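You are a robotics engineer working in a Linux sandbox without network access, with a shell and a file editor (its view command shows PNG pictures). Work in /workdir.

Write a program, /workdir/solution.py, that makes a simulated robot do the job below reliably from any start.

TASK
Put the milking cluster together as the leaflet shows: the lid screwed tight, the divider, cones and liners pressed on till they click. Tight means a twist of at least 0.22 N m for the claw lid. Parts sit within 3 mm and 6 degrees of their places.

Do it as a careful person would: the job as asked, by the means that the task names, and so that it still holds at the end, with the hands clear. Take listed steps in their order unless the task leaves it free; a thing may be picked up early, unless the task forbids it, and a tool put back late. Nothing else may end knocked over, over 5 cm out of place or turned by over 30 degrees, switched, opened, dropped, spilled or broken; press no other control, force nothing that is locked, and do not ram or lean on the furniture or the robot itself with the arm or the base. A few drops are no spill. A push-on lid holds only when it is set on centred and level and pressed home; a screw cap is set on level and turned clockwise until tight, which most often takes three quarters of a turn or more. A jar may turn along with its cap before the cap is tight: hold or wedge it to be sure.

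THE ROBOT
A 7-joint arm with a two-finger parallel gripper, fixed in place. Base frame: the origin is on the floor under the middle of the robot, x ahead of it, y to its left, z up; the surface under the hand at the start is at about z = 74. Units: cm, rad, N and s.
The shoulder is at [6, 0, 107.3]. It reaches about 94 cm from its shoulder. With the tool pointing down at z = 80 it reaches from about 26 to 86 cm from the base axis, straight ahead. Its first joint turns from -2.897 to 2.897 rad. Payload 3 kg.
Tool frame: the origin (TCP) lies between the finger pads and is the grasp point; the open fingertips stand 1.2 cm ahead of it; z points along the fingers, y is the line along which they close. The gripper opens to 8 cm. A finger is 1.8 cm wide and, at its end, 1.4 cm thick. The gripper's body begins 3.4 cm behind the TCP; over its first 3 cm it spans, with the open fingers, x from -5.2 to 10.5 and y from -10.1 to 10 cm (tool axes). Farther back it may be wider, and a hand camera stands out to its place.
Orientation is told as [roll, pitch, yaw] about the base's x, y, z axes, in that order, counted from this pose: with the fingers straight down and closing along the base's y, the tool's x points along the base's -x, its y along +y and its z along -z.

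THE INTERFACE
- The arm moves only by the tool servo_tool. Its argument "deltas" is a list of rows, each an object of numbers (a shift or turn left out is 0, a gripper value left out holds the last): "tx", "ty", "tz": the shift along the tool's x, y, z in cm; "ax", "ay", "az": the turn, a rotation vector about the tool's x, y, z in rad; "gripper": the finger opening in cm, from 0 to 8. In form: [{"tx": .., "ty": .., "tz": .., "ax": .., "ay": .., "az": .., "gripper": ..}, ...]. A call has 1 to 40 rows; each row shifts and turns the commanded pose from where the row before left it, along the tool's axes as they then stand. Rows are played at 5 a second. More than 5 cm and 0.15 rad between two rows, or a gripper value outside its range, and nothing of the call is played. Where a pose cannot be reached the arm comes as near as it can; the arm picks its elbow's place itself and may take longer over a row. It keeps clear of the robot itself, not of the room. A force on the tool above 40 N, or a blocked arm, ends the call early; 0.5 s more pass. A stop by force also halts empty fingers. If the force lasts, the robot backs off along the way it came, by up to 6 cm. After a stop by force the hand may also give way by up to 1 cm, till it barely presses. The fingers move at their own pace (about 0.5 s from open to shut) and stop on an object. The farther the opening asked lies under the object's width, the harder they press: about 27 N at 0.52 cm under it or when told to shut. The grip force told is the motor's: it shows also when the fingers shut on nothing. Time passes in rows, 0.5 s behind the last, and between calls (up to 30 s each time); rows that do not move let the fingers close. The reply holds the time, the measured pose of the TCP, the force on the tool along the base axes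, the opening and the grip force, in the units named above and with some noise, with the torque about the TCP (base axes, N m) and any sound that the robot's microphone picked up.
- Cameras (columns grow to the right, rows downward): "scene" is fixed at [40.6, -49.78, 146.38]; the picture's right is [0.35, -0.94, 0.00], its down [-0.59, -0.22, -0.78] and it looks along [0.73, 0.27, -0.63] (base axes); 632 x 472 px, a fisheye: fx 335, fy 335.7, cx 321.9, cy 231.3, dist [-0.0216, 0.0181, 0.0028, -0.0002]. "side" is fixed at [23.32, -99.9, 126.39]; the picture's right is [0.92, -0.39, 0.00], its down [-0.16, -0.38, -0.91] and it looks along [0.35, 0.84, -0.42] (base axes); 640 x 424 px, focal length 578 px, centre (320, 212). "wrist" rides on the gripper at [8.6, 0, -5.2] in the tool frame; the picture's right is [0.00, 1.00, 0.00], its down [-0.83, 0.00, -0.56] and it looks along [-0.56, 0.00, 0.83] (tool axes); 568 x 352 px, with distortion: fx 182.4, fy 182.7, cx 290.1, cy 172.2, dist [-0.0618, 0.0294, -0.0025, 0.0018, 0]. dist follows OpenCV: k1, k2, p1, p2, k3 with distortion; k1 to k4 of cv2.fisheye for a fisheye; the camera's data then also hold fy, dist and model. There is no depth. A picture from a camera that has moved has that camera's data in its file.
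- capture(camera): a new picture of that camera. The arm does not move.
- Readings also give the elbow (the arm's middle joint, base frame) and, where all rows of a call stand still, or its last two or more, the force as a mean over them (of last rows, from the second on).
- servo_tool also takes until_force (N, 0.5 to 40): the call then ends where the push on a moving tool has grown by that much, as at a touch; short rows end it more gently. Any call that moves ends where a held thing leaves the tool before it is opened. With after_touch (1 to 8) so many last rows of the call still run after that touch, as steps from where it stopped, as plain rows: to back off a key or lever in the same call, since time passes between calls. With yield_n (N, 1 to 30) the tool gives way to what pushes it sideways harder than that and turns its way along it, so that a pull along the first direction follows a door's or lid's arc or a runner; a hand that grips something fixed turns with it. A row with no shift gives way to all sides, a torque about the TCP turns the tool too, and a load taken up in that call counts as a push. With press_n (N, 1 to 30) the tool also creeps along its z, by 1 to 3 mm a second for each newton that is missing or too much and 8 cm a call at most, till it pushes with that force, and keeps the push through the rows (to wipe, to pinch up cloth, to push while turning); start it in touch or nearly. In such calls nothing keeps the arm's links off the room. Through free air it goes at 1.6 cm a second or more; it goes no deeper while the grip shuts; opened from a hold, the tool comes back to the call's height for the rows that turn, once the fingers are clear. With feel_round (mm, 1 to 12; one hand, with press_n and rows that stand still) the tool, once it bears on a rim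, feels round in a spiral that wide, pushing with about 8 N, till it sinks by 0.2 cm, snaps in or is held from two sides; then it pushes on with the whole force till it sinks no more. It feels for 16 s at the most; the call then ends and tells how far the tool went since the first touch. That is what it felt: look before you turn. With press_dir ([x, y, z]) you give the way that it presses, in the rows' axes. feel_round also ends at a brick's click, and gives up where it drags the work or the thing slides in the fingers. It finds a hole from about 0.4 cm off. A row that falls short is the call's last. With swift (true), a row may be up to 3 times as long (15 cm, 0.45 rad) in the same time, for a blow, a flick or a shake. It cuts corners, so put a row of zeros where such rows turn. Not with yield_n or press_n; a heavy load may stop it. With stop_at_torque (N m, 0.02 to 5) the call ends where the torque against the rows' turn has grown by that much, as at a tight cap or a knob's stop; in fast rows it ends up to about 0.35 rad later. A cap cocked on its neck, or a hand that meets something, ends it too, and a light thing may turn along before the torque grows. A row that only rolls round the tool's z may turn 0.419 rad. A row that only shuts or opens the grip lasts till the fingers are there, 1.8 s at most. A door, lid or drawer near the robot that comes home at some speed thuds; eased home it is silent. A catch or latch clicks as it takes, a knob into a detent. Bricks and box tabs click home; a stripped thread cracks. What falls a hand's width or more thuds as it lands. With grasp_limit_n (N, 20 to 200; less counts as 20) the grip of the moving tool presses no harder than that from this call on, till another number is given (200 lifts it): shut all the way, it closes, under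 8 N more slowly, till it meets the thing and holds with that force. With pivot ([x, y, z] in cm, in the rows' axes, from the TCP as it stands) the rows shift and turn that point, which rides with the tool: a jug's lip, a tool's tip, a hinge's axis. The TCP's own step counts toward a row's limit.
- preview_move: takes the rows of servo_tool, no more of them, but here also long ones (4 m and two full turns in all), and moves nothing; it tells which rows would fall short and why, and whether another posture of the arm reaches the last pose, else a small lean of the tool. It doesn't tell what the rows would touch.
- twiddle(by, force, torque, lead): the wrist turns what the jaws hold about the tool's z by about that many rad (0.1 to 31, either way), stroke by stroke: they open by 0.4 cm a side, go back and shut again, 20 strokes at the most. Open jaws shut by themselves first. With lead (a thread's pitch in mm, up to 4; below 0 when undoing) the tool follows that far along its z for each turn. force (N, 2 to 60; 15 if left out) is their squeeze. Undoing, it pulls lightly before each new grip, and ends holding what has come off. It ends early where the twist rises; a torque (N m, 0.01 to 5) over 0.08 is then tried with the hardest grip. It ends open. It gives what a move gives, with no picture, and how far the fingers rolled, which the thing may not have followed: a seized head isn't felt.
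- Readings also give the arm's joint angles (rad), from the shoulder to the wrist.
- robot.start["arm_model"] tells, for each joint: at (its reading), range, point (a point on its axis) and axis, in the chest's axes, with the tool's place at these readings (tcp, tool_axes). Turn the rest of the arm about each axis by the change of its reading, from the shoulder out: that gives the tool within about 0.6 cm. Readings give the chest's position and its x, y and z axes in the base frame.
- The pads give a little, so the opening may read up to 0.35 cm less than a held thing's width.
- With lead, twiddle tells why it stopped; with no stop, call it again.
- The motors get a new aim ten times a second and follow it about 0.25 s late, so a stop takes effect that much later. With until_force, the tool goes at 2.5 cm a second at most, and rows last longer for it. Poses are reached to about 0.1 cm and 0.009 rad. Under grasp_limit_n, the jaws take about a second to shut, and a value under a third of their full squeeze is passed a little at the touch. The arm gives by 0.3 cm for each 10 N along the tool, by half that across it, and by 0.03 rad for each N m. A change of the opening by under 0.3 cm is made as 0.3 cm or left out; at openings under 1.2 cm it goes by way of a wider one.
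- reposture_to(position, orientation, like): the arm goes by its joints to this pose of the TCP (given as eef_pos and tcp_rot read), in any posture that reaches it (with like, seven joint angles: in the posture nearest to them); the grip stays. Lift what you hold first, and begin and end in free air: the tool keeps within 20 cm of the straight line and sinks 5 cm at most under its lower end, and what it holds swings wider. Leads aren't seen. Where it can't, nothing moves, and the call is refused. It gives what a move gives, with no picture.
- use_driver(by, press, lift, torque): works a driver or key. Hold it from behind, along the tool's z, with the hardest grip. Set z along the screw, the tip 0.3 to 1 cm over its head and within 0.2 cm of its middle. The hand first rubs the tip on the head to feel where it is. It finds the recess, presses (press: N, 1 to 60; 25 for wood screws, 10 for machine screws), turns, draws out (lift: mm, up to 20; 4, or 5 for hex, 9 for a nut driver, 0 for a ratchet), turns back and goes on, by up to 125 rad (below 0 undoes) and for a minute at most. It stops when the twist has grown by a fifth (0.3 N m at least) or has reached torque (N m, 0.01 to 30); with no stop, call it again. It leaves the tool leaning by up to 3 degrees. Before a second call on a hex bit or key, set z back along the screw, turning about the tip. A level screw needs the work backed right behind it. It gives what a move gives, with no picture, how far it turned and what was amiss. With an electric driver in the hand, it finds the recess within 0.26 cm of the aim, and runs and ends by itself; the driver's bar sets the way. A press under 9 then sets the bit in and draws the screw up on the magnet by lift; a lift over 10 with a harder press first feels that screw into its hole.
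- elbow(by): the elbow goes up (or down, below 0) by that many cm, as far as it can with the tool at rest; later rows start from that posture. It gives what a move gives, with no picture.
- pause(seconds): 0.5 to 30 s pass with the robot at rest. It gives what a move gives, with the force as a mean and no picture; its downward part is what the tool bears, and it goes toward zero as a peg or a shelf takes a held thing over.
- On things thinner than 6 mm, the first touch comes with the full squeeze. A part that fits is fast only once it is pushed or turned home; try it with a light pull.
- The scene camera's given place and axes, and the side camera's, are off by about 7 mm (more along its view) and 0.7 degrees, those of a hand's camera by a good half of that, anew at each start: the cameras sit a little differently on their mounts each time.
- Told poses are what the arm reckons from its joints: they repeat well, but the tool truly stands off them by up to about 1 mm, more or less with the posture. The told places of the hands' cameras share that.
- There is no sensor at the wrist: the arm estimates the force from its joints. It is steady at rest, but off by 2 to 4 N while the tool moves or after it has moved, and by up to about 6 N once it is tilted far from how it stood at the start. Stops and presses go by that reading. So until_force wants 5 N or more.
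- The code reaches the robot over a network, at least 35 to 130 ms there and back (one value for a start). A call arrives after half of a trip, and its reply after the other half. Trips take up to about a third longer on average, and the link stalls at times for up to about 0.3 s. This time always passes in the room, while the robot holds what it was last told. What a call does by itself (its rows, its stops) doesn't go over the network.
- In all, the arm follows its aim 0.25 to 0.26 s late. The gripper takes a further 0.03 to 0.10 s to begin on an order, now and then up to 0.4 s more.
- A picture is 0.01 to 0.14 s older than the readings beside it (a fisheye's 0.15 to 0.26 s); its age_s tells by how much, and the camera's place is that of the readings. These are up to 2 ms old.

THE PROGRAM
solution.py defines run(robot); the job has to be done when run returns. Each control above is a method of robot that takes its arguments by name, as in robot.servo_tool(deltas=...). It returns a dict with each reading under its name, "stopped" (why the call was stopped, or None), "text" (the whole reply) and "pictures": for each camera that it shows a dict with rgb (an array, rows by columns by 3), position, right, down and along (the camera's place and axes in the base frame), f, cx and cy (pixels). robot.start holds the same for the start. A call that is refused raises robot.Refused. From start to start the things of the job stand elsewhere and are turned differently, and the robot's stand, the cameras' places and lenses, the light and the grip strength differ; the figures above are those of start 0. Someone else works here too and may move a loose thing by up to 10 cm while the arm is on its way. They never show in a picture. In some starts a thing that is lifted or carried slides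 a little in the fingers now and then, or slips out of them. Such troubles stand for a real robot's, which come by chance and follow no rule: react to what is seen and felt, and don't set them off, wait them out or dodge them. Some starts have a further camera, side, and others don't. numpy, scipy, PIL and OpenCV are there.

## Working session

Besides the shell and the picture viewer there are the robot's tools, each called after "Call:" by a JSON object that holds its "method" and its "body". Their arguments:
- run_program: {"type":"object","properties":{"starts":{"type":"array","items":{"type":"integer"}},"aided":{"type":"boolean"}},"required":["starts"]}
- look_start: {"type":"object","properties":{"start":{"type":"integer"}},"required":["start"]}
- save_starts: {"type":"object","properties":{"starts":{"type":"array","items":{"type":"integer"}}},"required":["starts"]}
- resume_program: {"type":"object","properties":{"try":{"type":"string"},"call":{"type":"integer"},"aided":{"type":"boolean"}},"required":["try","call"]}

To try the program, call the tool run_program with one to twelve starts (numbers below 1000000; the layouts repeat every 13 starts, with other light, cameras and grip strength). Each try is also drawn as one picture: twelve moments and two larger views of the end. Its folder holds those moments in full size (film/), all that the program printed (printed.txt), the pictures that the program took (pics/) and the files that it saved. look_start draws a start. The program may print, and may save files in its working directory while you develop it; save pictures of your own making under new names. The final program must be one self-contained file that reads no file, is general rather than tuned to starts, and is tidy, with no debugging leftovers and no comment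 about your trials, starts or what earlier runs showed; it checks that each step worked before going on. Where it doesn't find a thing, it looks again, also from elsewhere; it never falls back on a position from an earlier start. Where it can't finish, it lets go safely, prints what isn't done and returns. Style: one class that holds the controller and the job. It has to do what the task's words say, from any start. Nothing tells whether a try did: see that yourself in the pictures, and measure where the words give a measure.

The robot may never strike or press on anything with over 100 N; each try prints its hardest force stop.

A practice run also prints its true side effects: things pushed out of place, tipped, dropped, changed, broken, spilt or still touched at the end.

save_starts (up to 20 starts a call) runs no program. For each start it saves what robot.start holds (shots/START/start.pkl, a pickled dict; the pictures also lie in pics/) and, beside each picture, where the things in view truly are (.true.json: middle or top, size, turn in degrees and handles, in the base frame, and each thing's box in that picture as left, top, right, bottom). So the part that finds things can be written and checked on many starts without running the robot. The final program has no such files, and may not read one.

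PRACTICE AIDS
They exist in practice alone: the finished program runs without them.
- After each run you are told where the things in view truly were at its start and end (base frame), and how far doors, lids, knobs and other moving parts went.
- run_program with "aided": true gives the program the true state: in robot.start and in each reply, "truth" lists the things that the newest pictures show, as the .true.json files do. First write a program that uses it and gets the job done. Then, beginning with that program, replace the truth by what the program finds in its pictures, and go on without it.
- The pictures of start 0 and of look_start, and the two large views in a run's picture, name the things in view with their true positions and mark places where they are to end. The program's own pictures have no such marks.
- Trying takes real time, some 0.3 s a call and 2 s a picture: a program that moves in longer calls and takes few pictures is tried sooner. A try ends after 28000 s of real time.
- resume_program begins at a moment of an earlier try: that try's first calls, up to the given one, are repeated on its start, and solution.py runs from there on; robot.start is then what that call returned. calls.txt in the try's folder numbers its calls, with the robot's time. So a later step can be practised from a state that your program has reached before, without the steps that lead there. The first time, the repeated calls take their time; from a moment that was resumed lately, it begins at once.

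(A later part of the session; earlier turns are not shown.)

```bash
cd /workdir; ./build.sh src/dev.py; python -c "import ast;ast.parse(open('solution.py').read())"; cat src/job2.py src/job3.py
```

```text
    # ------------------------------------------------------------ looking

    def picture(self):
        self.command('pause', seconds=0.5)
        view = make_view(self.robot.capture(camera='wrist')['pictures']['wrist'], self.tool, self.opening)
        mount_camera([view], self.mount)
        return view

    def sweep(self, offset=0.0):
        """Pictures of the whole table: outwards from two arcs, and straight down from a far one."""
        tools = []
        for reach, bearings, yaw, lean in ((47, (-48, -24, 0, 24, 48), 0, 0), (68, (36, 12, -12, -36), 0, 0),
                                           (77, (-44, -22, 0, 22, 44), np.pi, -0.42)):
            for bearing in np.radians(bearings) * (1 if self.tool[1, 3] < 0 else -1) + offset:
                place = self.arm.points[0] * (1, 1, 0) + turn(UP * bearing) @ (reach, 0, self.table + 28)
                tools.append(pose(place, leaning(bearing + yaw, lean)))
        views = []
        for k, joints, _ in zip(*self.reachable(np.array(tools), self.balls(), self.obstacles(), 2)):
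            self.travel(tools[k], joints)
            views.append(self.picture())
        return views

    def look_at(self, point, turns, away=24, tilt=0.6, through=None):
        """Pictures of a point from the robot's side turned by each of some angles, or from as near to that as can be."""
        out = point - self.arm.points[0]
        views = []
        for azimuth in np.arctan2(out[1], out[0]) + np.array(turns):
            tools = np.array([viewpoint(point, azimuth + aside, tilt + steeper, away + more) for more in (0, 7, 14)
                              for aside in (0, -0.4, 0.4, -0.9, 0.9, np.pi) for steeper in (0, -0.25, 0.25, -0.5)])
            for k, joints, _ in zip(*self.reachable(tools, self.balls(), self.obstacles(), 3)):
                if through is None or not hidden(point[None], apply(tools[k], CAMERA), self.obstacles(through))[0]:
                    self.travel(tools[k], joints)
                    views.append(self.picture())
                    break
        return views

    def showing(self, thing, views, most=6):
        """The nearest of the views that have the thing in sight."""
        points = middle(thing) + np.array([[0, 0, 0], [0, 0, thing.shape.reach / 2]])
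        views = [view for view in views if sample(view.free, project(view, points)).max() > 0.5
                 and not hidden(points, view.camera[:3, 3], self.obstacles(thing)).all()]
        return sorted(views, key=lambda view: np.linalg.norm(view.camera[:3, 3] - points[0]))[:most]

    def rested(self, thing):
        """The nearest pose in which the thing rests in one of its ways, on the table or on a level face of a fixture."""
        tilt = np.radians(min((abs(tilt) for tilt, _ in KINDS[thing.kind][3]), key=lambda tilt: abs(tilt - tilt_of(thing.pose))))
        axis = thing.pose[:3, 2]
        rotation = swing(axis, unit(axis * (1, 1, 0)) * np.sin(tilt) + UP * np.cos(tilt)) @ thing.pose[:3, :3]
        where = pose(middle(thing) - rotation[:, 2] * thing.shape.middle[2], rotation)
        points = apply(where, thing.shape.points)
        lowest = points[:, 2].min()
        foot = points[points[:, 2] < lowest + 0.1] * (1, 1, 0) + UP * self.table
        fixtures = [other for other in self.obstacles(thing) if other.kind in FIXTURES]
        heights = [height for height in SHELVES
                   if ((gaps(foot + UP * (height - 0.2), fixtures) < 0.05) & (gaps(foot + UP * (height + 0.2), fixtures) > 0.1)).any()]
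        return raised(where, min(self.table + np.array([0, *heights]) - lowest, key=abs))

    def refine(self, thing, views, reaches=(6, 4, 3, 2, 1.5), slack=None):
        """Fits a thing's pose to the views, and notes how well it agrees with them.

        Without a slack it is fitted freely, and then taken to rest flat if the views allow that."""
        if not views:
            return 0.0
        usual = FLAT if thing.kind in FIXTURES else ROUND if thing.kind == 'ball' else LOOSE
        thing.slack = usual if slack is None else slack
        judge(fit([thing], views, reaches, self.obstacles(thing)), self.table_colour)
        if thing.kind == 'seal' and tilt_of(thing.pose) > 110:
            thing.pose = flipped(thing)
        if apply(thing.pose, thing.shape.points[thing.shape.piece == 0])[:, 2].min() < self.table - 0.6:
            thing.belief = thing.edges = 0.0
        if slack is None and usual is not FLAT:
            free, thing.pose = Record(**vars(thing)), self.rested(thing)
            off = max(abs(tilt_of(thing.pose) - tilt_of(free.pose)) / 3.5, abs(middle(thing) - middle(free))[2] / 0.35)
            if off > 4 or self.refine(thing, views, reaches[-3:], FLAT) < free.belief - 0.07 and off > 1:
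                vars(thing).update(vars(free))
        return thing.belief

    def refine_from(self, thing, views, starts):
        """Fits a resting thing from some poses and from jolts of the best, so that it does not stick on a glint."""
        trials = []
        for start in [*starts, *[None] * 8]:
            jolt = self.dice.normal(0, (0.5, 0.5, 0, 0, 0, 0.12))
            thing.pose = nudged(trials[-1][1], jolt, thing.shape.middle) if start is None else start
            trials.append((self.refine(thing, views, slack=FLAT), thing.pose))
            trials.sort(key=lambda trial: trial[0])
        thing.pose = trials[-1][1]
        return self.refine(thing, views, (3, 2, 1.5))

    def find_nipples(self, thing, views, slack=None):
        if thing.kind in NIPPLES:
            thing.nipples = turn_to_nipples(thing, views, self.obstacles(thing))
            self.refine(thing, views, (2, 1.5), slack)

    def missing(self, kind):
        return KINDS[kind][0] - sum(thing.kind == kind for thing in self.things)

    def candidates(self, kind, rests, views, area):
        """Fits things of a kind, resting in one of some ways, where the views suggest one within the area."""
        floors = self.table + np.array([0] if kind in (*FIXTURES, 'shell') else [0, 0.8, 1.6][:2 + (kind == 'seal')])
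        tried, wanted = [], self.missing(kind)
        taken = self.things + [other for other in self.dismissed if other.kind == kind]
        for score, where in proposals(kind, self.shapes[kind], rests, views, area, floors, self.table_colour):
            thing = Thing(kind, self.shapes[kind], where)
            if any(clash(thing, other) for other in taken + [t for t in tried if t.belief > 0.6]):
                continue
            near = views if kind in FIXTURES else self.showing(thing, views)
            if near:
                if self.refine(thing, near) < 0.6 and kind in STEPS and len(tried) < 3:
                    self.refine_from(thing, near, [where, thing.pose])
                if thing.belief > 0.4 or kind == 'divider':
                    self.find_nipples(thing, near)
                thing.merit = thing.belief + 0.3 * score + (min(thing.nipples / 250, 0.4) - 0.3) * (kind == 'divider')
                tried.append(thing)
            if len(tried) > 2 * wanted + (2 if kind in FIXTURES else 24) or sum(t.merit > 1 for t in tried) >= wanted:
                break
        return [thing for thing in tried if not any(clash(thing, other) for other in taken)]

    def find(self, kind, views, area, toppled=False, least=0.5):
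        """Adds the missing things of a kind that the views show within the area."""
        rests = KINDS[kind][3]
        groups = [[rest] for rest in rests] if toppled else [rests if kind == 'liner' else rests[:1]]
        tried = [thing for group in groups if views and self.missing(kind) for thing in self.candidates(kind, group, views, area)]
        for thing in sorted(tried, key=lambda thing: -thing.merit):
            if self.missing(kind) and thing.merit > least and not any(clash(thing, other) for other in self.things):
                thing.doubtful = kind in STEPS and (toppled or thing.merit < 0.8)
                self.things.append(thing)
                print('  found', say(thing))  # dbg

    def find_on_seats(self, views):
        """Adds missing parts that have fallen onto a seat of theirs."""
        leans = [np.zeros(3), *spun(np.eye(4), 6)[:, :3, 0] * 0.28]
        for kind in STEPS:
            for seat in self.free_seats(kind) if self.missing(kind) else ():
                tried = [Thing(kind, self.shapes[kind], raised(seat, 0.5) @ pose(0, turn(lean))) for lean in leans]
                thing = max(tried, key=lambda thing: self.refine(thing, self.showing(thing, views), (8, 6, 4, 3, 2, 1.5)))
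                print('  on seat?', say(thing))  # dbg
                rivals = [other for other in self.things if other.kind == kind]
                if self.missing(kind) and thing.belief > 0.48 and not any(clash(thing, other) for other in rivals):
                    self.find_nipples(thing, self.showing(thing, views))
                    thing.seat = seat if sits_on(thing, seat) else None
                    thing.doubtful = thing.seat is None
                    self.things.append(thing)
            if self.free_seats(kind):
                return

    def confirm(self):
        """Takes a closer look at the doubtful parts, trying every way they may lie; dismisses those that are not there."""
        for thing in [thing for thing in self.things if thing.doubtful]:
            views, found = self.look_at(middle(thing), (-0.7, 0.7), 20, 0.5, thing), thing.pose
            foot = pose((*middle(thing)[:2], apply(self.rested(thing), thing.shape.points)[:, 2].min()))
            trials = [dict(doubtful=False, merit=0.0)]
            for tilt in [None, *(tilt for tilt, _ in KINDS[thing.kind][3])] if views else ():
                if tilt is None:
                    self.refine(thing, views, (10, 6, 4, 3, 2, 1.5))
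                else:
                    self.refine_from(thing, views, foot @ spun(np.eye(4), 24 if tilt % 180 else 1) @ resting(thing.shape, tilt, 0))
                self.find_nipples(thing, views)
                merit = thing.belief + 0.07 * (thing.slack is FLAT) + 0.04 * (tilt_of(thing.pose) < 10)
                merit += np.clip(thing.nipples / 300, 0, 0.2) - 0.25 * (thing.kind == 'divider' and thing.nipples < 20)
                trials.append(dict(vars(thing), doubtful=False, merit=merit))
            vars(thing).update(max(trials, key=lambda trial: trial['merit']))
            print('  confirm', say(thing), true_pose(self, thing), [(round(tilt_of(t['pose'])), round(float(t['merit']), 2)) for t in trials[1:]])  # dbg
            if (thing.merit < (0.63 if KINDS[thing.kind][1] == 'dark' else 0.47)
                    or any(clash(thing, other) for other in self.things if other.kind == 'leaflet')):
                thing.pose = found
                self.dismiss(thing)

    def dismiss(self, thing):
        """Gives up a supposed thing, so that it is looked for elsewhere."""
        self.things.remove(thing)
        self.dismissed.append(thing)

    def refresh(self, views, area, least):
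        """Fits anew the loose things that the views show, forgets those that are gone and adds those that are new."""
        for thing in list(self.things):
            near = views if thing.kind in FIXTURES else self.showing(thing, views)
            x, y, _ = middle(thing)
            if thing.seat is None and thing is not self.claw and area[0] < x < area[1] and area[2] < y < area[3]:
                seen = sum(outline(thing, view, self.obstacles(thing)).rim.sum() for view in near)
                if thing.kind in FIXTURES and seen > 100:
                    self.refine(thing, near, (14, 10, 6, 4, 3, 2, 1.5))
                elif thing.kind in STEPS and seen > 40:
                    thing.doubtful |= self.refine(thing, near) < 0.55 and thing.failures > 0
                    if thing.belief < 0.42:
                        print('  forget', say(thing))  # dbg
                        self.things.remove(thing)
        self.find_on_seats(views)
        self.dismissed = [thing for thing in self.dismissed if thing.failures > 3]
        for _ in range(3):
            count = len(self.dismissed)
            for kind in KINDS:
                self.find(kind, views, area, True, least)
            self.confirm()
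            if len(self.dismissed) == count:
                break

    def search(self, place=None):
        """Looks round a place for what has changed, and then over the whole table as long as a part is missing."""
        if place is not None:
            views = self.look_at(np.r_[place[:2], self.table + 3], (0, -1.2, 1.2), 32, 0.45)
            self.refresh(views, (place[0] - 18, place[0] + 18, place[1] - 18, place[1] + 18), 0.62)
        for offset in self.dice.uniform((0, -0.2), (0.2, 0)):
            if any(map(self.missing, STEPS)):
                views = self.sweep(offset) + self.look_at(middle(self.claw), 4 * offset + np.array([-1.2, 0, 1.2]), 30, 0.4)
                self.refresh(views, IN_REACH if self.extent is None else self.extent + (-16, 8, -18, 18), 0.5)
        if any(map(self.missing, STEPS)):
            self.dismissed = []

    def survey(self):
        """Finds everything on the table, and how the camera truly sits on the hand."""
        views, self.things = [], []
        for offset in (0, 0.2, -0.2):
            views += self.sweep(offset)
            self.table_colour = table_colour(views, self.table)
            self.find('claw', views, IN_REACH, least=0.4)
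            if self.things:
                break
        else:
            raise Trouble('the claw is nowhere to be seen')
        self.claw = self.things[0]
        fit([self.claw], views, (6, 4, 3, 2, 1.5), mount=self.mount)
        for kind in FIXTURES:
            self.find(kind, views, IN_REACH)
        views += self.look_at(middle(self.claw), (-1.3, 0, 1.3), 30, 0.75) + self.look_at(middle(self.claw), (0,), 30, 0.2)
        fit([self.claw], views, (4, 3, 2, 1.5), mount=self.mount)
        for kind in KINDS:
            self.find(kind, views, IN_REACH)
        fit(self.things, views, (3, 2, 1.5), mount=self.mount)
        self.confirm()
        self.search()
        points = np.vstack([apply(thing.pose, thing.shape.points) for thing in self.things])
        self.extent = np.array([points[:, 0].min() + 3, points[:, 0].max() - 3, points[:, 1].min() + 5, points[:, 1].max() - 5])
        print('surveyed', say(self.claw), self.mount, self.extent)  # dbg

    # ------------------------------------------------------------ planning

    def movable(self, thing):
        return thing.kind in (*STEPS, 'rack') and thing.seat is None and thing.moves < 4 and thing not in self.waiting

    def rate(self, tools, width, opening, things):
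        """Rates tool poses for taking or leaving a thing: the open hand goes along its axis, the shut one straight up.

        Gives those that can be used, each with a cost and with the movable things that are in its way."""
        wide, shut = hand_balls(opening), hand_balls(width + 0.6)
        index, joints, _ = self.reachable(tools, wide, [thing for thing in things if not self.movable(thing)], 0.08)
        if not len(index):
            return []
        tools = tools[index]
        back, usable = solve_joints(self.arm, backed(tools, HOVER), joints, 12)
        above, lifted = solve_joints(self.arm, raised(tools, HOVER), joints, 12)
        sweeps = [(wide, backed(tools, away)) for away in (0, 1.5, 4, HOVER)] + [(shut, raised(tools, up)) for up in (0, 2.5, 6)]
        centres = np.hstack([carried(frames, balls[:, :3]) for balls, frames in sweeps])
        radii = np.concatenate([balls[:, 3] for balls, _ in sweeps])
        wanted = np.where(radii > 1.35, 1.5, 0.7)
        tightness = np.maximum(0, wanted + radii + self.table - centres[..., 2])[:, radii > 1.35].max(1)
        usable &= lifted
        blockers = [[] for _ in index]
        for thing in things:
            room = gaps(centres, [thing], 6.5) - radii
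            hit = room.min(1) < (0.15 if self.movable(thing) else 0.05)
            tightness = np.maximum(tightness, (wanted - room).max(1) * ~hit)
            usable &= ~hit | self.movable(thing)
            for k in np.flatnonzero(hit):
                blockers[k].append(thing)
        strain = sum(np.maximum(0, 0.35 - np.minimum(q - self.arm.low, self.arm.high - q)).sum(1) for q in (joints, back))
        cost = 1.2 * tightness + 1.5 * (1 + tools[:, 2, 2]) + strain + 0.1 * np.abs(back - self.joints).max(1)
        return [Record(index=index[k], tool=tools[k], cost=cost[k], blockers=blockers[k], back=back[k], above=above[k],
                       opening=opening) for k in np.flatnonzero(usable)]

    def effort(self, option):
        """An option's cost, with that of moving things out of its way."""
        return option.cost + sum(4 + 2 * thing.moves + 3 * (thing.kind == 'rack') for thing in option.blockers)

    def free_grasps(self, thing, exact):
        """The usable grasps of a thing, the best first."""
        found, every = [], grasps_of(thing, exact)
        for width in {grasp.width for grasp in every}:
            grasps = [grasp for grasp in every if grasp.width == width]
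            tools = np.array([grasp.tool for grasp in grasps])
            for spare in (2.0, 1.0):
                opening = min(8, width + spare)
                balls = [(hand_balls(opening), away) for away in (0, 1.5, 4)] + [(hand_balls(width + 0.6), 0)]
                fits = np.flatnonzero(np.min([self.room(carried(backed(tools, away), each[:, :3]), each[:, 3], [thing])[0]
                                              for each, away in balls], 0) > 0.05)
                for option in self.rate(tools[fits], width, opening, self.obstacles(thing)):
                    grasp = grasps[fits[option.index]]
                    option.cost += grasp.cost + (2 - spare) * 0.7 + min(thing.failures, 2) * self.dice.random()
                    found.append(Record(**{**vars(grasp), **vars(option)}))
        return sorted(found, key=self.effort)

    def placings(self, thing, holds, width, task):
        """For each way of holding the thing, the best way to bring it to one of the task's goals, or None."""
        others = self.obstacles(thing)
        goals, costs = map(np.array, zip(*map(task.goals, holds)))
        tools = (goals @ np.array(holds)[:, None]).reshape(-1, 4, 4)
        best, under = [None] * len(holds), []
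        if task.seat is not None:
            path = carried(np.array([raised(task.seat, height) for height in (0, 2, 4, 6)]), thing.shape.points)
            under = [other for other in others if other.seat is None and other.kind in STEPS and gaps(path, [other]).min() < 0.3]
            if thing.kind == 'lid':  # the hand swings right round while it screws
                balls = hand_balls(7)
                swing = carried(spun(raised(task.seat, 1.4), 24) @ pose(0, TOOL_DOWN), balls[:, :3])
                under += [other for other in others if other.kind in STEPS and other.seat is None and other not in under
                          and (gaps(swing, [other]) - balls[:, 3]).min() < 0.8]
        for option in self.rate(tools, width, min(8, width + (3 if task.seat is None else 1)), others):
            which, k = divmod(option.index, goals.shape[1])
            option.goal, option.cost = goals[which, k], option.cost + costs[which, k]
            option.blockers += [other for other in under if other not in option.blockers]
            if best[which] is None or self.effort(option) < self.effort(best[which]):
                best[which] = option
        return best

    def plan(self, thing, task):
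        """The cheapest grasp, with the placing that goes with it, by which the thing gets to a goal of the task."""
        grasps = {}
        for grasp in self.free_grasps(thing, task.seat is not None):
            grasps.setdefault((grasp.hold[slice(2, 3) if task.seat is None else ...] + 1e-4).round(2).tobytes(), grasp)
        grasps, plans = list(grasps.values()), []
        while grasps and not any(self.effort(plan) < self.effort(grasps[0]) + 1 for plan in plans):
            batch = [grasp for grasp in grasps if grasp.width == grasps[0].width][:12]
            grasps = [grasp for grasp in grasps if not any(grasp is other for other in batch)]
            for grasp, placing in zip(batch, self.placings(thing, [grasp.hold for grasp in batch], batch[0].width, task)):
                if placing:
                    plans.append(Record(thing=thing, task=task, grasp=grasp, cost=grasp.cost + placing.cost,
                                        blockers=grasp.blockers + placing.blockers))
        return min(plans, key=self.effort, default=None)

    def seats(self, kind):
        step = STEPS[kind]
        return [self.claw.pose @ pose(place + UP * step.home, turn(UP * np.pi)) for place in step.places]

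    def free_seats(self, kind):
        taken = [thing.seat for thing in self.things if thing.kind == kind and thing.seat is not None]
        return [seat for seat in self.seats(kind) if not any(np.allclose(seat, other) for other in taken)]

    def seat_task(self, kind, seat):
        """The poses in which a part may be let go on its seat."""
        turns = spun(raised(seat, STEPS[kind].let_go), {'shell': 1, 'divider': 4}.get(kind, 24))
        drops = (0, 0.2, 0.4, 0.6) if kind in ('ball', 'seal') else (0, 0.8) if kind == 'liner' else (0,)
        goals = np.vstack([raised(turns, drop) for drop in drops]), np.repeat(drops, len(turns)) * 2
        return Record(seat=seat, goals=lambda hold: goals)

    def spare_spots(self, thing, count):
        """Free and handy spots of the table with their costs, away from the claw and from things that wait for room."""
        spots = np.stack(np.meshgrid(np.arange(*self.extent[:2], 2), np.arange(*self.extent[2:], 2), self.table), -1)
        spots = spots.reshape(-1, 3)
        others, size = self.obstacles(thing), 5.5 if thing.kind == 'liner' else 3
        low, high = (gaps(spots + UP * height, others, 15) - size for height in (1, 11))
        border = np.abs(spots[:, [0, 0, 1, 1]] - self.extent).min(1)
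        merit = (np.minimum(low, 5) / 2 + np.minimum(high, 9) / 3 + np.minimum(border, 8) / 6 - 10 * (low < 1.5)
                 - ((np.linalg.norm((spots - self.arm.points[0])[:, :2], axis=1) - 60) / 10) ** 2
                 - np.linalg.norm(spots - middle(thing), axis=1) / 60)
        for other in [self.claw, *self.waiting]:
            merit -= np.maximum(0, 12 + other.shape.reach - np.linalg.norm((spots - middle(other))[:, :2], axis=1)) / 2
        best = merit.max()
        for _ in range(count):
            k = merit.argmax()
            yield spots[k], (best - merit[k]) / 2
            merit[np.linalg.norm(spots - spots[k], axis=1) < 7] = -np.inf

    def spare_task(self, thing):
        """The poses in which a part may be put down on a spare spot: upright, or a liner with its mouth to the robot."""
        goals, costs = [], []
        for spot, cost in self.spare_spots(thing, 6):
            if thing.kind == 'liner':
                for off in np.radians((0, -45, 45, -90, 90)):
                    heading = np.arctan2(*(self.arm.points[0] - spot)[1::-1]) + off
                    goals += list(spun(pose(spot) @ resting(thing.shape, 78, heading), 2))
                    costs += [cost + abs(off) / 2] * 2
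            else:
                for drop in (0, 0.5, 1) if thing.kind == 'seal' else (0,):
                    goals += list(spun(pose(spot + UP * drop), 12))
                    costs += [cost + drop] * 12
        return Record(seat=None, goals=lambda hold: (raised(np.array(goals), 0.15), np.array(costs)))

    def righting_task(self, thing):
        """For a part that cannot be stood up in one move: to let it go just over the table, as upright as can be."""
        spots = list(self.spare_spots(thing, 2))
        rotations = [leaning(yaw, lean) @ turn((roll, 0, 0)) for yaw in np.arange(6) * np.pi / 3
                     for lean in np.arange(-1.5, 0.9, 0.125) for roll in (0, -0.5, 0.5)]
        tools = np.array([pose(spot, rotation) for spot, _ in spots for rotation in rotations])
        costs = np.repeat([cost for _, cost in spots], len(rotations))
        balls, points = hand_balls(8), thing.shape.points
        hand = (carried(tools, balls[:, :3])[..., 2] - balls[:, 3]).min(1) - 0.6
        tipping = np.arctan2(points[points[:, 2] < 0.1, 0].max(), thing.shape.middle[2])

        def goals(hold):
            poses = tools @ inverse(hold)
            part = carried(poses, points[::3])[..., 2].min(1) - 0.15
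            poses[:, 2, 3] += self.table - np.minimum(hand, part)
            tilts = np.arccos(np.clip(np.abs(poses[:, 2, 2]) if thing.kind == 'seal' else poses[:, 2, 2], -1, 1))
            toppling = 14 * np.minimum(tilts / tipping, 1) ** 2 + 8 * np.maximum(0, tilts - 1.4)
            return poses, costs + toppling + 0.8 * np.maximum(0, part - hand)
        return Record(seat=None, goals=goals)

    def spare_plan(self, thing):
        plan = self.plan(thing, self.spare_task(thing))
        if not plan and thing.kind != 'liner' and tilt_of(thing.pose) > 30:
            return self.plan(thing, self.righting_task(thing))
        return plan
```

```bash
cd /workdir; cat src/job4.py src/job5.py
```

```text
    # ------------------------------------------------------------ handling

    def track(self, thing):
        """Follows a resting thing in a new picture; gives the motion by which its pose was corrected."""
        before = thing.pose
        self.refine(thing, [self.picture()], (10, 6, 4, 3, 2, 1.5), LEVEL if thing.kind == 'ball' else FLAT)
        motion = thing.pose @ inverse(before)
        shift = np.linalg.norm(middle(thing) - apply(inverse(motion), middle(thing)))
        print('  track', say(thing), 'shift %.2f turn %.1f' % (shift, np.degrees(yaw_of(motion))), true_pose(self, thing))  # dbg
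        if not in_sight(thing):
            thing.pose = before
            raise Trouble(f'the {thing.kind} is not where it was', middle(thing))
        if shift > 0.8 or abs(yaw_of(motion)) > 0.25:
            raise Trouble(f'the {thing.kind} has moved', middle(thing))
        return motion

    def pick(self, thing, grasp):
        self.grip(grasp.opening)
        self.travel(backed(grasp.tool, HOVER), grasp.back)
        tool = self.track(thing) @ grasp.tool
        self.settle(backed(tool, 3.5))
        tool = self.track(thing) @ tool
        self.settle(backed(tool, 3))
        if self.slide(tool, 0.5, until_force=9) and np.linalg.norm(self.tool[:3, 3] - tool[:3, 3]) > 0.3:
            raise Trouble(f'the fingers met something at the {thing.kind}', middle(thing))
        self.settle(tool)
        in_hand = pose((inverse(self.tool) @ tool)[:3, 3] * (1, 0, 1)) @ inverse(grasp.hold)
        self.grip(grasp.width - 1.1 if thing.kind == 'liner' and 1 < grasp.depth < 2 else 0)
        print('  gripped', brief(self))  # dbg
        widest = max(grip[2] for grip in GRIPS[thing.kind]) if tilt_of(thing.pose) > 30 else grasp.width
        if not 0.5 * grasp.width < self.opening < widest + 0.4 or self.reply['finger_force'] < 3:
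            raise Trouble(f'the fingers missed the {thing.kind}', middle(thing))
        self.held, self.in_hand, self.width = thing, in_hand, max(grasp.width, self.opening)
        thing.seat, thing.fast = None, False
        self.lift()

    def lift(self):
        """Raises what is held; it is first drawn aside where something stands over it, or inwards at the end of the reach."""
        ways = [[UP * 1, UP * 1, UP * HOVER]]
        ways += [[UP * 1, UP * 1.5 + aside, UP * HOVER + aside] for length in (2, 4, 7)
                 for aside in spun(np.eye(4), 12)[:, :3, 0] * length]
        balls, merits, start = self.balls(), [], self.tool
        for way in ways:
            shifts = np.vstack([np.linspace(a, b, 6) for a, b in zip(way, way[1:])])
            free = self.room(apply(start, balls[:, :3]) + shifts[:, None], balls[:, 3], self.obstacles())[0]
            if not merits and free.min() > min(free[0], 0.5) - 0.15:
                free[:] = 0.4
            far = np.linalg.norm((start[:3, 3] + way[-1] - self.arm.points[0])[:2]) - 79
            merits.append(np.minimum(free, 0.4).mean() + min(free.min(), 0.1) - 0.01 * np.linalg.norm(way[-1][:2])
                          - 0.025 * max(0, far))
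        ends = np.array([pose(way[-1]) @ start for way in ways])
        best = np.argmax(merits + 10.0 * solve_joints(self.arm, ends, self.joints)[1])
        for shift in ways[best] if best else ways[0][2:]:
            self.slide(pose(shift) @ start, 1.2)
        print('  lifted', ways[best][-1], brief(self))  # dbg

    def check_hold(self, view):
        """Measures in a picture how the held thing sits in the fingers, and takes over what has slid."""
        seen = Thing(self.held.kind, self.held.shape, self.in_hand)
        if seen.kind == 'liner':
            seen.shape = make_shape([turned(LINER, np.diag([1, self.opening / self.width, 1, 1]))], cell=0.3)
        seen.slack = np.array([1, 0.02, 1, 0.02, 1e-5 if seen.kind == 'ball' else 0.3, 0.3 if seen.kind == 'divider' else 0.02])
        view = Record(**{**vars(view), 'camera': inverse(view.tool) @ view.camera})
        judge(fit([seen], [view], (12, 8, 5, 3, 2, 1.5)), self.table_colour)
        shift = seen.pose[:3, 3] - self.in_hand[:3, 3]
        sight = unit(self.in_hand[:3, 3] - CAMERA)
        across = np.linalg.norm(shift - (shift @ sight) * sight)
        spin = Rotation.from_matrix(seen.pose[:3, :3] @ self.in_hand[:3, :3].T).as_rotvec()
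        print('  hold', seen.kind, 'e%.2f' % seen.edges, shift, 'across %.2f' % across, np.degrees(spin).round(1), true_hold(self))  # dbg
        if seen.edges > 0.5 and (across > 0.2 or np.linalg.norm(shift) > 0.5 or abs(spin[1]) > 0.07):
            print('  SLID')  # dbg
            self.in_hand = seen.pose
        elif seen.kind == 'divider':
            self.in_hand = self.in_hand @ pose(0, turn(UP * yaw_of(inverse(self.in_hand) @ seen.pose)))

    def bring(self, task):
        """Carries what is held to above a goal of the task."""
        placing = self.placings(self.held, [inverse(self.in_hand)], self.width, task)[0]
        if not placing or placing.blockers:
            raise Trouble(f'there is no way to set the {self.held.kind} down')
        self.travel(raised(placing.tool, HOVER), placing.above)
        return placing

    def let_go(self, opening):
        thing, self.held = self.held, None
        self.grip(opening)
        self.slide(backed(self.tool, HOVER), 1.2)
        return thing

    def set_down(self, task):
        """Puts what is held on a spare spot, and sees how it has come to rest."""
        placing = self.bring(task)
        self.check_hold(self.picture())
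        tool = placing.goal @ inverse(self.in_hand)
        self.slide(raised(tool, 1.5))
        self.slide(tool, 0.3, until_force=8)
        thing = self.let_go(placing.opening)
        landed = raised(placing.goal, self.table - apply(placing.goal, thing.shape.points)[:, 2].min())
        thing.pose, thing.moves = landed, thing.moves + 1
        views = [self.picture()] + self.look_at(middle(thing), (0.5,), 24, 0.4, thing)
        if self.refine(thing, views, (5, 3, 2, 1.5)) < 0.7:
            self.refine_from(thing, views, [landed, self.rested(thing)])
        self.find_nipples(thing, views)
        print('  set down', say(thing), true_pose(self, thing))  # dbg
        if thing.belief < 0.5 or thing.slack is not FLAT:
            thing.doubtful = True
            self.search(landed[:3, 3])

    def reach_down(self, tools, width, opening, thing):
        """Goes to just above the best of some tool poses on a thing."""
        option = min(self.rate(tools, width, opening, self.obstacles(thing)), key=self.effort, default=None)
        if not option or option.blockers:
            raise Trouble(f'the hand has no room at the {thing.kind}')
        self.grip(opening)
        self.travel(backed(option.tool, HOVER), option.back)
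        return option.tool

    def force(self):
        return np.array(self.reply.get('mean force', self.reply['wrist_force']))

    def at_rest(self):
        """The force that the tool reads while it touches nothing; from here on, listens for a click."""
        self.command('pause', seconds=0.5)
        self.clicked = False
        return self.force()

    def push(self, rest, most, lowest):
        """Pushes down step by step, giving way sideways, until a click, a force or a height of the tool."""
        for _ in range(30):
            force = self.force() - rest
            print('    push', force, brief(self))  # dbg
            if self.clicked or force[2] > most or self.tool[2, 3] < lowest:
                return
            aside = np.clip(force * (1, 1, 0) * 0.008, -0.06, 0.06) * (np.linalg.norm(force) > 5)
            if self.slide(pose(aside - UP * (0.25 if force[2] < 25 else 0.15)) @ self.tool, 0.3) and force[2] > 20:
                return

    def lower(self, rest, tool):
        """Lowers a gripped part into its mate, feeling round for the way in if it lands on the rim."""
        self.push(rest, 7, tool[2, 3] - 0.3)
        print('  lowered %.2f' % (self.tool[2, 3] - tool[2, 3]), brief(self), true_hold(self))  # dbg
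        if self.tool[2, 3] > tool[2, 3] + 0.55:
            self.command('servo_tool', deltas=[{'tz': 0.0}] * 3, press_n=10, feel_round=6,
                         press_dir=(-self.tool[2, :3]).tolist())
            print('  felt', self.reply.get('the tool went since the first touch'), brief(self))  # dbg

    def click(self, rest, lowest):
        """Pushes a part home, ending with short strokes if a steady push does not do it; tells whether it clicked."""
        self.push(rest, 33, lowest)
        for stroke in (0.6, 1.0):
            if not self.clicked and self.tool[2, 3] > lowest:
                self.slide(raised(self.tool, -stroke), 2)
                print('    stroke', brief(self))  # dbg
                self.push(rest, 30, lowest)
        self.slide(raised(self.tool, max(0.0, (self.force() - rest)[2] - 3) / 20))
        return self.clicked

    # ------------------------------------------------------------ the steps

    def mount_part(self, task):
        """Sets the held part on its seat and, where the grip allows it, makes it fast."""
        thing, step = self.held, STEPS[self.held.kind]
        placing = self.bring(task)
        above = step.entry - step.let_go
        self.settle(raised(placing.tool, above + 2))
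        self.check_hold(self.picture())
        tool = placing.goal @ inverse(self.in_hand)
        self.settle(raised(tool, above + 0.4))
        rest = self.at_rest()
        if step.let_go:
            self.slide(tool, 0.3, until_force=9)
            print('  lowered %.2f' % (self.tool[2, 3] - tool[2, 3]), brief(self), true_hold(self))  # dbg
        elif thing.kind == 'lid':
            self.push(rest, 7, tool[2, 3] - 0.3)
            print('  lowered %.2f' % (self.tool[2, 3] - tool[2, 3]), brief(self), true_hold(self))  # dbg
        else:
            self.lower(rest, tool)
        if thing.kind in ('divider', 'cone'):
            thing.fast = self.click(rest, tool[2, 3] - 0.5)
        thing.seat, self.held = task.seat, None
        if thing.kind == 'lid':
            thing.fast = self.tighten()
        self.let_go(max(placing.opening, self.opening))
        self.inspect(thing)

    def tighten(self):
        """Screws down the lid between the fingers; tells whether it ended tight."""
        for _ in range(3):
            reply = self.command('twiddle', by=12, force=30, torque=0.4, lead=3)
            print('  twiddle', reply.get('fingers rolled'), brief(self))  # dbg
            if 'rose to the torque' in reply['text']:
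                return True
        return False

    def inspect(self, thing):
        """Sees how a part sits. One that is off its seat counts as loose again, one too high as not fast."""
        kind, seat = thing.kind, thing.seat
        thing.pose = pose(seat[:3, 3], turn(UP * yaw_of(thing.pose)))
        slack = LEVEL if kind == 'ball' else LOOSE
        views = self.look_at(middle(thing), (0,), 18, 0.1) if kind == 'ball' else [self.picture()]
        if kind in ('seal', 'lid', 'divider', 'shell'):
            views += self.look_at(middle(thing), (-0.6, 0.6) if kind in NIPPLES else (-1.3, 1.3), 17, 0.8, thing)
        for more in ((-1.6, 0, 1.6), None):
            self.refine(thing, views, (8, 6, 4, 3, 2, 1.5), slack)
            self.find_nipples(thing, views, slack)
            off, tilt = middle(thing) - seat[:3, 3] - UP * thing.shape.middle[2], tilt_of(thing.pose)
            print('  inspect', say(thing), off, true_pose(self, thing))  # dbg
            there = in_sight(thing) and sits_on(thing, seat)
            if not more or there and abs(off[2]) < 0.7 and (kind != 'shell' or thing.nipples > 30):
                break
            views += self.look_at(middle(thing), more, 20, 0.6, thing)
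            thing.pose = pose(seat[:3, 3], turn(UP * yaw_of(thing.pose)))
        if not there and not thing.fast:
            thing.seat = None
            raise Trouble(f'the {kind} is not on its seat', seat[:3, 3])
        if kind in ('ball', 'shell'):
            thing.fast = kind == 'ball' or off[2] < 0.4
        elif kind in ('seal', 'lid') and (off[2] > 0.28 or tilt > 5):
            thing.fast = False
        thing.pose = pose(seat[:3, 3], turn(UP * yaw_of(thing.pose)))

    def press_on(self, thing):
        """Presses a part home with the fingertips."""
        opening, top, loose = {'seal': (5.45, 0.4, 1.3), 'divider': (0.6, 2.2, 1.2), 'cone': (1.3, 4.3, 1.8),
                               'liner': (2.4, 9.7, 0.8)}[thing.kind]
        home = raised(thing.seat, top + FINGERTIP)
        tool = self.reach_down(spun(raised(home, loose), 24) @ pose(0, TOOL_DOWN), opening - 0.6, opening, thing)
        self.settle(tool)
        rest = self.at_rest()
        if thing.kind == 'seal':
            self.push(rest, 15, home[2, 3] - 0.3)
            thing.fast = True
        else:
            thing.fast = self.click(rest, home[2, 3] - 0.5)
        print('  pressed %.2f' % (self.tool[2, 3] - home[2, 3]), thing.fast)  # dbg
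        self.slide(backed(tool, HOVER), 1.2)
        self.inspect(thing)

    def screw_again(self, lid):
        """Slackens a lid that is not tight and home, and screws it down anew."""
        tool = self.reach_down(spun(raised(lid.seat, 1.7), 24) @ pose(0, TOOL_DOWN), 6, 8, lid)
        self.slide(tool, 0.5, until_force=9)
        self.command('twiddle', by=-3, force=45, lead=-3)
        lid.fast = self.tighten()
        self.let_go(8)
        self.inspect(lid)

    def turn_on_seat(self, thing):
        """Turns a part where it sits until its nipples point the right way, and lets it sink as far as it will."""
        height, _, width, depth = GRIPS[thing.kind][0][:4]
        half = pose(0, turn(UP * twist_of(thing) / 2))
        tool = self.reach_down(spun(raised(thing.seat, height + depth), 24) @ pose(0, TOOL_DOWN), width, width + 2, thing)
        self.settle(backed(tool @ inverse(half), 3))
        self.settle(tool @ inverse(half))
        rest = self.at_rest()
        self.grip(0)
        self.settle(tool @ half)
        self.lower(rest, tool)
        self.let_go(width + 2)
        thing.pose = thing.seat
        self.inspect(thing)

    def move_rack(self, rack, goals):
        """Shifts the rack, just clear of the table, to the first of some poses that leaves room for it and the hand."""
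        holds = np.array([pose((0, y, 8.1), leaning(yaw, lean)) for y in np.arange(-10, 11, 2.5)
                          for yaw in (-np.pi / 2, np.pi / 2) for lean in (0, -0.2, 0.2)])
        others = self.obstacles(rack)
        starts = {option.index: option for option in self.rate(rack.pose @ holds, 7, 8, others)}
        choices = []
        for rank, goal in enumerate(goals):
            way = [pose(share * (goal - rack.pose)[:3, 3]) @ rack.pose for share in np.linspace(0.15, 1, 8)]
            points = carried(np.array(way), rack.shape.points)
            swept = [thing for thing in others if gaps(points, [thing]).min()
                     < min(0.5, gaps(apply(rack.pose, rack.shape.points), [thing]).min() - 0.7)]
            if all(map(self.movable, swept)):
                for end in self.rate(goal @ holds, 7, 8, others):
                    if end.index in starts:
                        start = starts[end.index]
                        choices.append(Record(start=start, end=end, goal=goal, blockers=swept + start.blockers + end.blockers,
                                              cost=0.2 * rank + start.cost + end.cost + abs(holds[end.index, 1, 3]) / 10
                                              + np.abs(start.back - end.back).max()))
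        choice = min(choices, key=self.effort, default=None)
        if not choice:
            rack.moves += 2
            raise Trouble('there is no room to shift the rack')
        if choice.blockers:
            return self.clear_away(choice.blockers[0], rack)
        print('rack', rack.pose[:3, 3], choice.goal[:3, 3], holds[choice.end.index, :3, 3])  # dbg
        self.grip(8)
        self.travel(backed(choice.start.tool, HOVER), choice.start.back)
        self.settle(backed(choice.start.tool, 3))
        self.slide(choice.start.tool, 0.5, until_force=9)
        self.grip(0)
        print('  gripped', brief(self))  # dbg
        if not 6.4 < self.opening < 7.3:
            raise Trouble('the fingers missed the rack', middle(rack))
        start, left = self.tool, rack.pose
        self.rack_home = left if self.rack_home is None else self.rack_home
        end = choice.goal @ inverse(left) @ start
        for tool in (raised(start, 0.7), raised(end, 0.7)):
            if self.slide(tool, 0.5, until_force=25):
                break
        self.slide(raised(self.tool, start[2, 3] - self.tool[2, 3]), 0.3)
        print('  slid', brief(self))  # dbg
        rack.pose, rack.moves = self.tool @ inverse(start) @ left, rack.moves + 1
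        rack.pose = pose((*rack.pose[:2, 3], self.table), turn(UP * yaw_of(rack.pose)))
        self.grip(8)
        self.slide(backed(self.tool, HOVER), 1.2)
        self.search((left + rack.pose)[:3, 3] / 2 + (left - rack.pose)[:3, 3] * 0.4)

    def clear_away(self, thing, waiting=None):
        """Moves a thing that is in the way of another, or first what is in its own way."""
        self.waiting += filter(None, [waiting])
        print('clear', say(thing))  # dbg
        if thing.kind == 'rack':
            toward = unit((self.arm.points[0] - thing.pose[:3, 3]) @ thing.pose[:3, :3] * (1, 0, 0))
            return self.move_rack(thing, [thing.pose @ pose(toward * far + (0, aside, 0))
                                          for far in (15, 12, 9) for aside in (0, -3, 3)])
        plan = self.spare_plan(thing)
        if not plan:
            thing.moves += 2
            raise Trouble(f'the {thing.kind} cannot be moved out of the way')
        self.carry_out(plan)

    def carry_out(self, plan):
        thing = plan.thing
        print('plan', say(thing), 'seat' if plan.task.seat is not None else 'spare', 'cost %.1f' % plan.cost, sayg(plan.grasp), [t.kind for t in plan.blockers])  # dbg
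        if plan.blockers:
            return self.clear_away(plan.blockers[0], thing)
        try:
            self.pick(thing, plan.grasp)
            if plan.task.seat is None:
                self.set_down(plan.task)
            else:
                self.mount_part(plan.task)
        except Trouble:
            self.blame(thing, 1)
            raise

    def blame(self, thing, count):
        """Counts failures with a loose part: after some it gets a closer look, after more it is looked for elsewhere."""
        thing.failures += count
        if thing in self.things and thing.seat is None and thing is not self.held:
            thing.doubtful = thing.failures > 1
            if thing.failures > 3:
                self.dismiss(thing)

    def loose(self, *kinds):
        """The parts of these kinds that are not on the claw yet, the nearest to it first."""
        return sorted((thing for thing in self.things if thing.kind in kinds and thing.seat is None),
                      key=lambda thing: np.linalg.norm(middle(thing) - middle(self.claw)))

    def install(self, kind, seat):
        """Takes the next step towards having a part of this kind on the seat."""
        task, plans = self.seat_task(kind, seat), []
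        for thing in self.loose(kind):
            plans += filter(None, [self.plan(thing, task)])
            if any(self.effort(plan) < 2.5 for plan in plans):
                break
        if not any(self.effort(plan) < 4 or set(plan.blockers) - set(plan.grasp.blockers) for plan in plans):
            for thing in self.loose(kind):
                for plan in filter(None, [self.spare_plan(thing)]):
                    plan.cost += 3 + 3 * thing.moves
                    plans.append(plan)
        if not plans:
            thing = self.loose(kind)[0]
            self.blame(thing, 2)
            raise Trouble(f'no {kind} can be taken', middle(thing))
        self.carry_out(min(plans, key=self.effort))

    def walled_in(self):
        """A loose part near the claw that will be hard to take once the parts before it are mounted."""
        present, order = self.things, list(STEPS)
        for thing in self.loose(*order):
            if np.linalg.norm(middle(thing) - middle(self.claw)) < 26 and not thing.moves and not thing.failures:
                before = order[:order.index(thing.kind)]
                self.things = [other for other in present if other.kind not in before]
                self.things += [Thing(kind, self.shapes[kind], seat, seat) for kind in before for seat in self.seats(kind)]
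                later = self.free_grasps(thing, False)
                self.things = present
                if not later or self.effort(later[0]) > 2.5:
                    now = self.free_grasps(thing, False)
                    if now and (not later or self.effort(later[0]) > min(grasp.cost for grasp in now) + 1.5):
                        return thing

    def advance(self):
        """Does the next thing that is to be done; tells whether there was any."""
        self.waiting = []
        if self.extent is None:
            self.survey()
        if not any(thing.seat is not None for thing in self.things):
            thing = self.walled_in()
            if thing:
                self.clear_away(thing)
                return True
        for kind in STEPS:
            for thing in self.things:
                if thing.kind == kind and thing.seat is not None and thing.presses < 4:
                    twisted = kind in NIPPLES and abs(twist_of(thing)) > (0.055 if thing.presses < 2 else 0.08)
                    if twisted or not thing.fast:
                        thing.presses += 1
                        if kind == 'shell' or twisted and (thing.fast or thing.presses == 1):
                            self.turn_on_seat(thing)
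                        else:
                            {'ball': self.inspect, 'lid': self.screw_again}.get(kind, self.press_on)(thing)
                        return True
            for seat in self.free_seats(kind):
                if not self.loose(kind):
                    raise Trouble(f'a {kind} is nowhere to be seen', middle(self.claw))
                self.install(kind, seat)
                return True
        return False

    def recover(self, trouble):
        """Frees the hand after a trouble, and looks at what has changed."""
        if self.held:
            self.lift()
            upright = self.spare_task(self.held)
            placing = self.placings(self.held, [inverse(self.in_hand)], self.width, upright)[0]
            self.set_down(upright if placing and not placing.blockers else self.righting_task(self.held))
        else:
            if self.reply['finger_force'] > 3:
                self.grip(min(8, self.opening + 2))
            if self.room(apply(self.tool, self.balls()[:, :3]), self.balls()[:, 3], self.things)[0] < 2.5:
                self.slide(backed(self.tool, 6), 1.2)
        self.grip(8)
        if self.extent is not None:
            self.search(trouble.place)

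    def put_rack_back(self):
        """Returns the rack to where it stood; tells whether there was anything to do."""
        for rack in self.things:
            if rack.kind == 'rack' and self.rack_home is not None and np.linalg.norm(rack.pose - self.rack_home) > 1.5:
                self.move_rack(rack, [self.rack_home])
                return True
        return False

    def persist(self, step):
        """Repeats a step while it finds something to do, recovering from troubles unless they keep coming."""
        trouble, in_a_row = None, 0
        for _ in range(130):
            try:
                if trouble:
                    self.recover(trouble)
                if not step():
                    return
                trouble, in_a_row = None, 0
            except Exception as error:
                trouble, in_a_row = error if isinstance(error, Trouble) else Trouble(str(error)), in_a_row + 1
                print('TROUBLE', trouble, trouble.place, brief(self), '' if isinstance(error, Trouble) else traceback.format_exc())  # dbg
                if in_a_row > 9:
                    print(f'Giving up: {trouble}.')
                    return

    def undone(self):
        """What is not as the leaflet shows."""
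        for kind in STEPS:
            good = sum(thing.kind == kind and thing.fast and (kind not in NIPPLES or abs(twist_of(thing)) < 0.1)
                       for thing in self.things)
            if good < KINDS[kind][0]:
                yield f'{KINDS[kind][0] - good} {kind}'

    def leave(self):
        """Lowers anything still held until it touches, lets go and takes the hand away."""
        if self.held:
            lowest = apply(self.held.pose, self.held.shape.points)[:, 2].min()
            self.slide(raised(self.tool, self.table - lowest), 0.5, until_force=9)
        if self.held or self.reply['finger_force'] > 3:
            self.let_go(min(8, self.opening + 2))
        self.slide(raised(self.tool, HOVER), until_force=15)

    def run(self):
        for step in (self.advance, self.put_rack_back, self.leave):
            self.persist(step)
        undone = ', '.join(self.undone())
        print(f'Not done: {undone} not properly in place.' if undone else 'The cluster is assembled.')
        print('END', self.reply['time_s'])  # dbg
```

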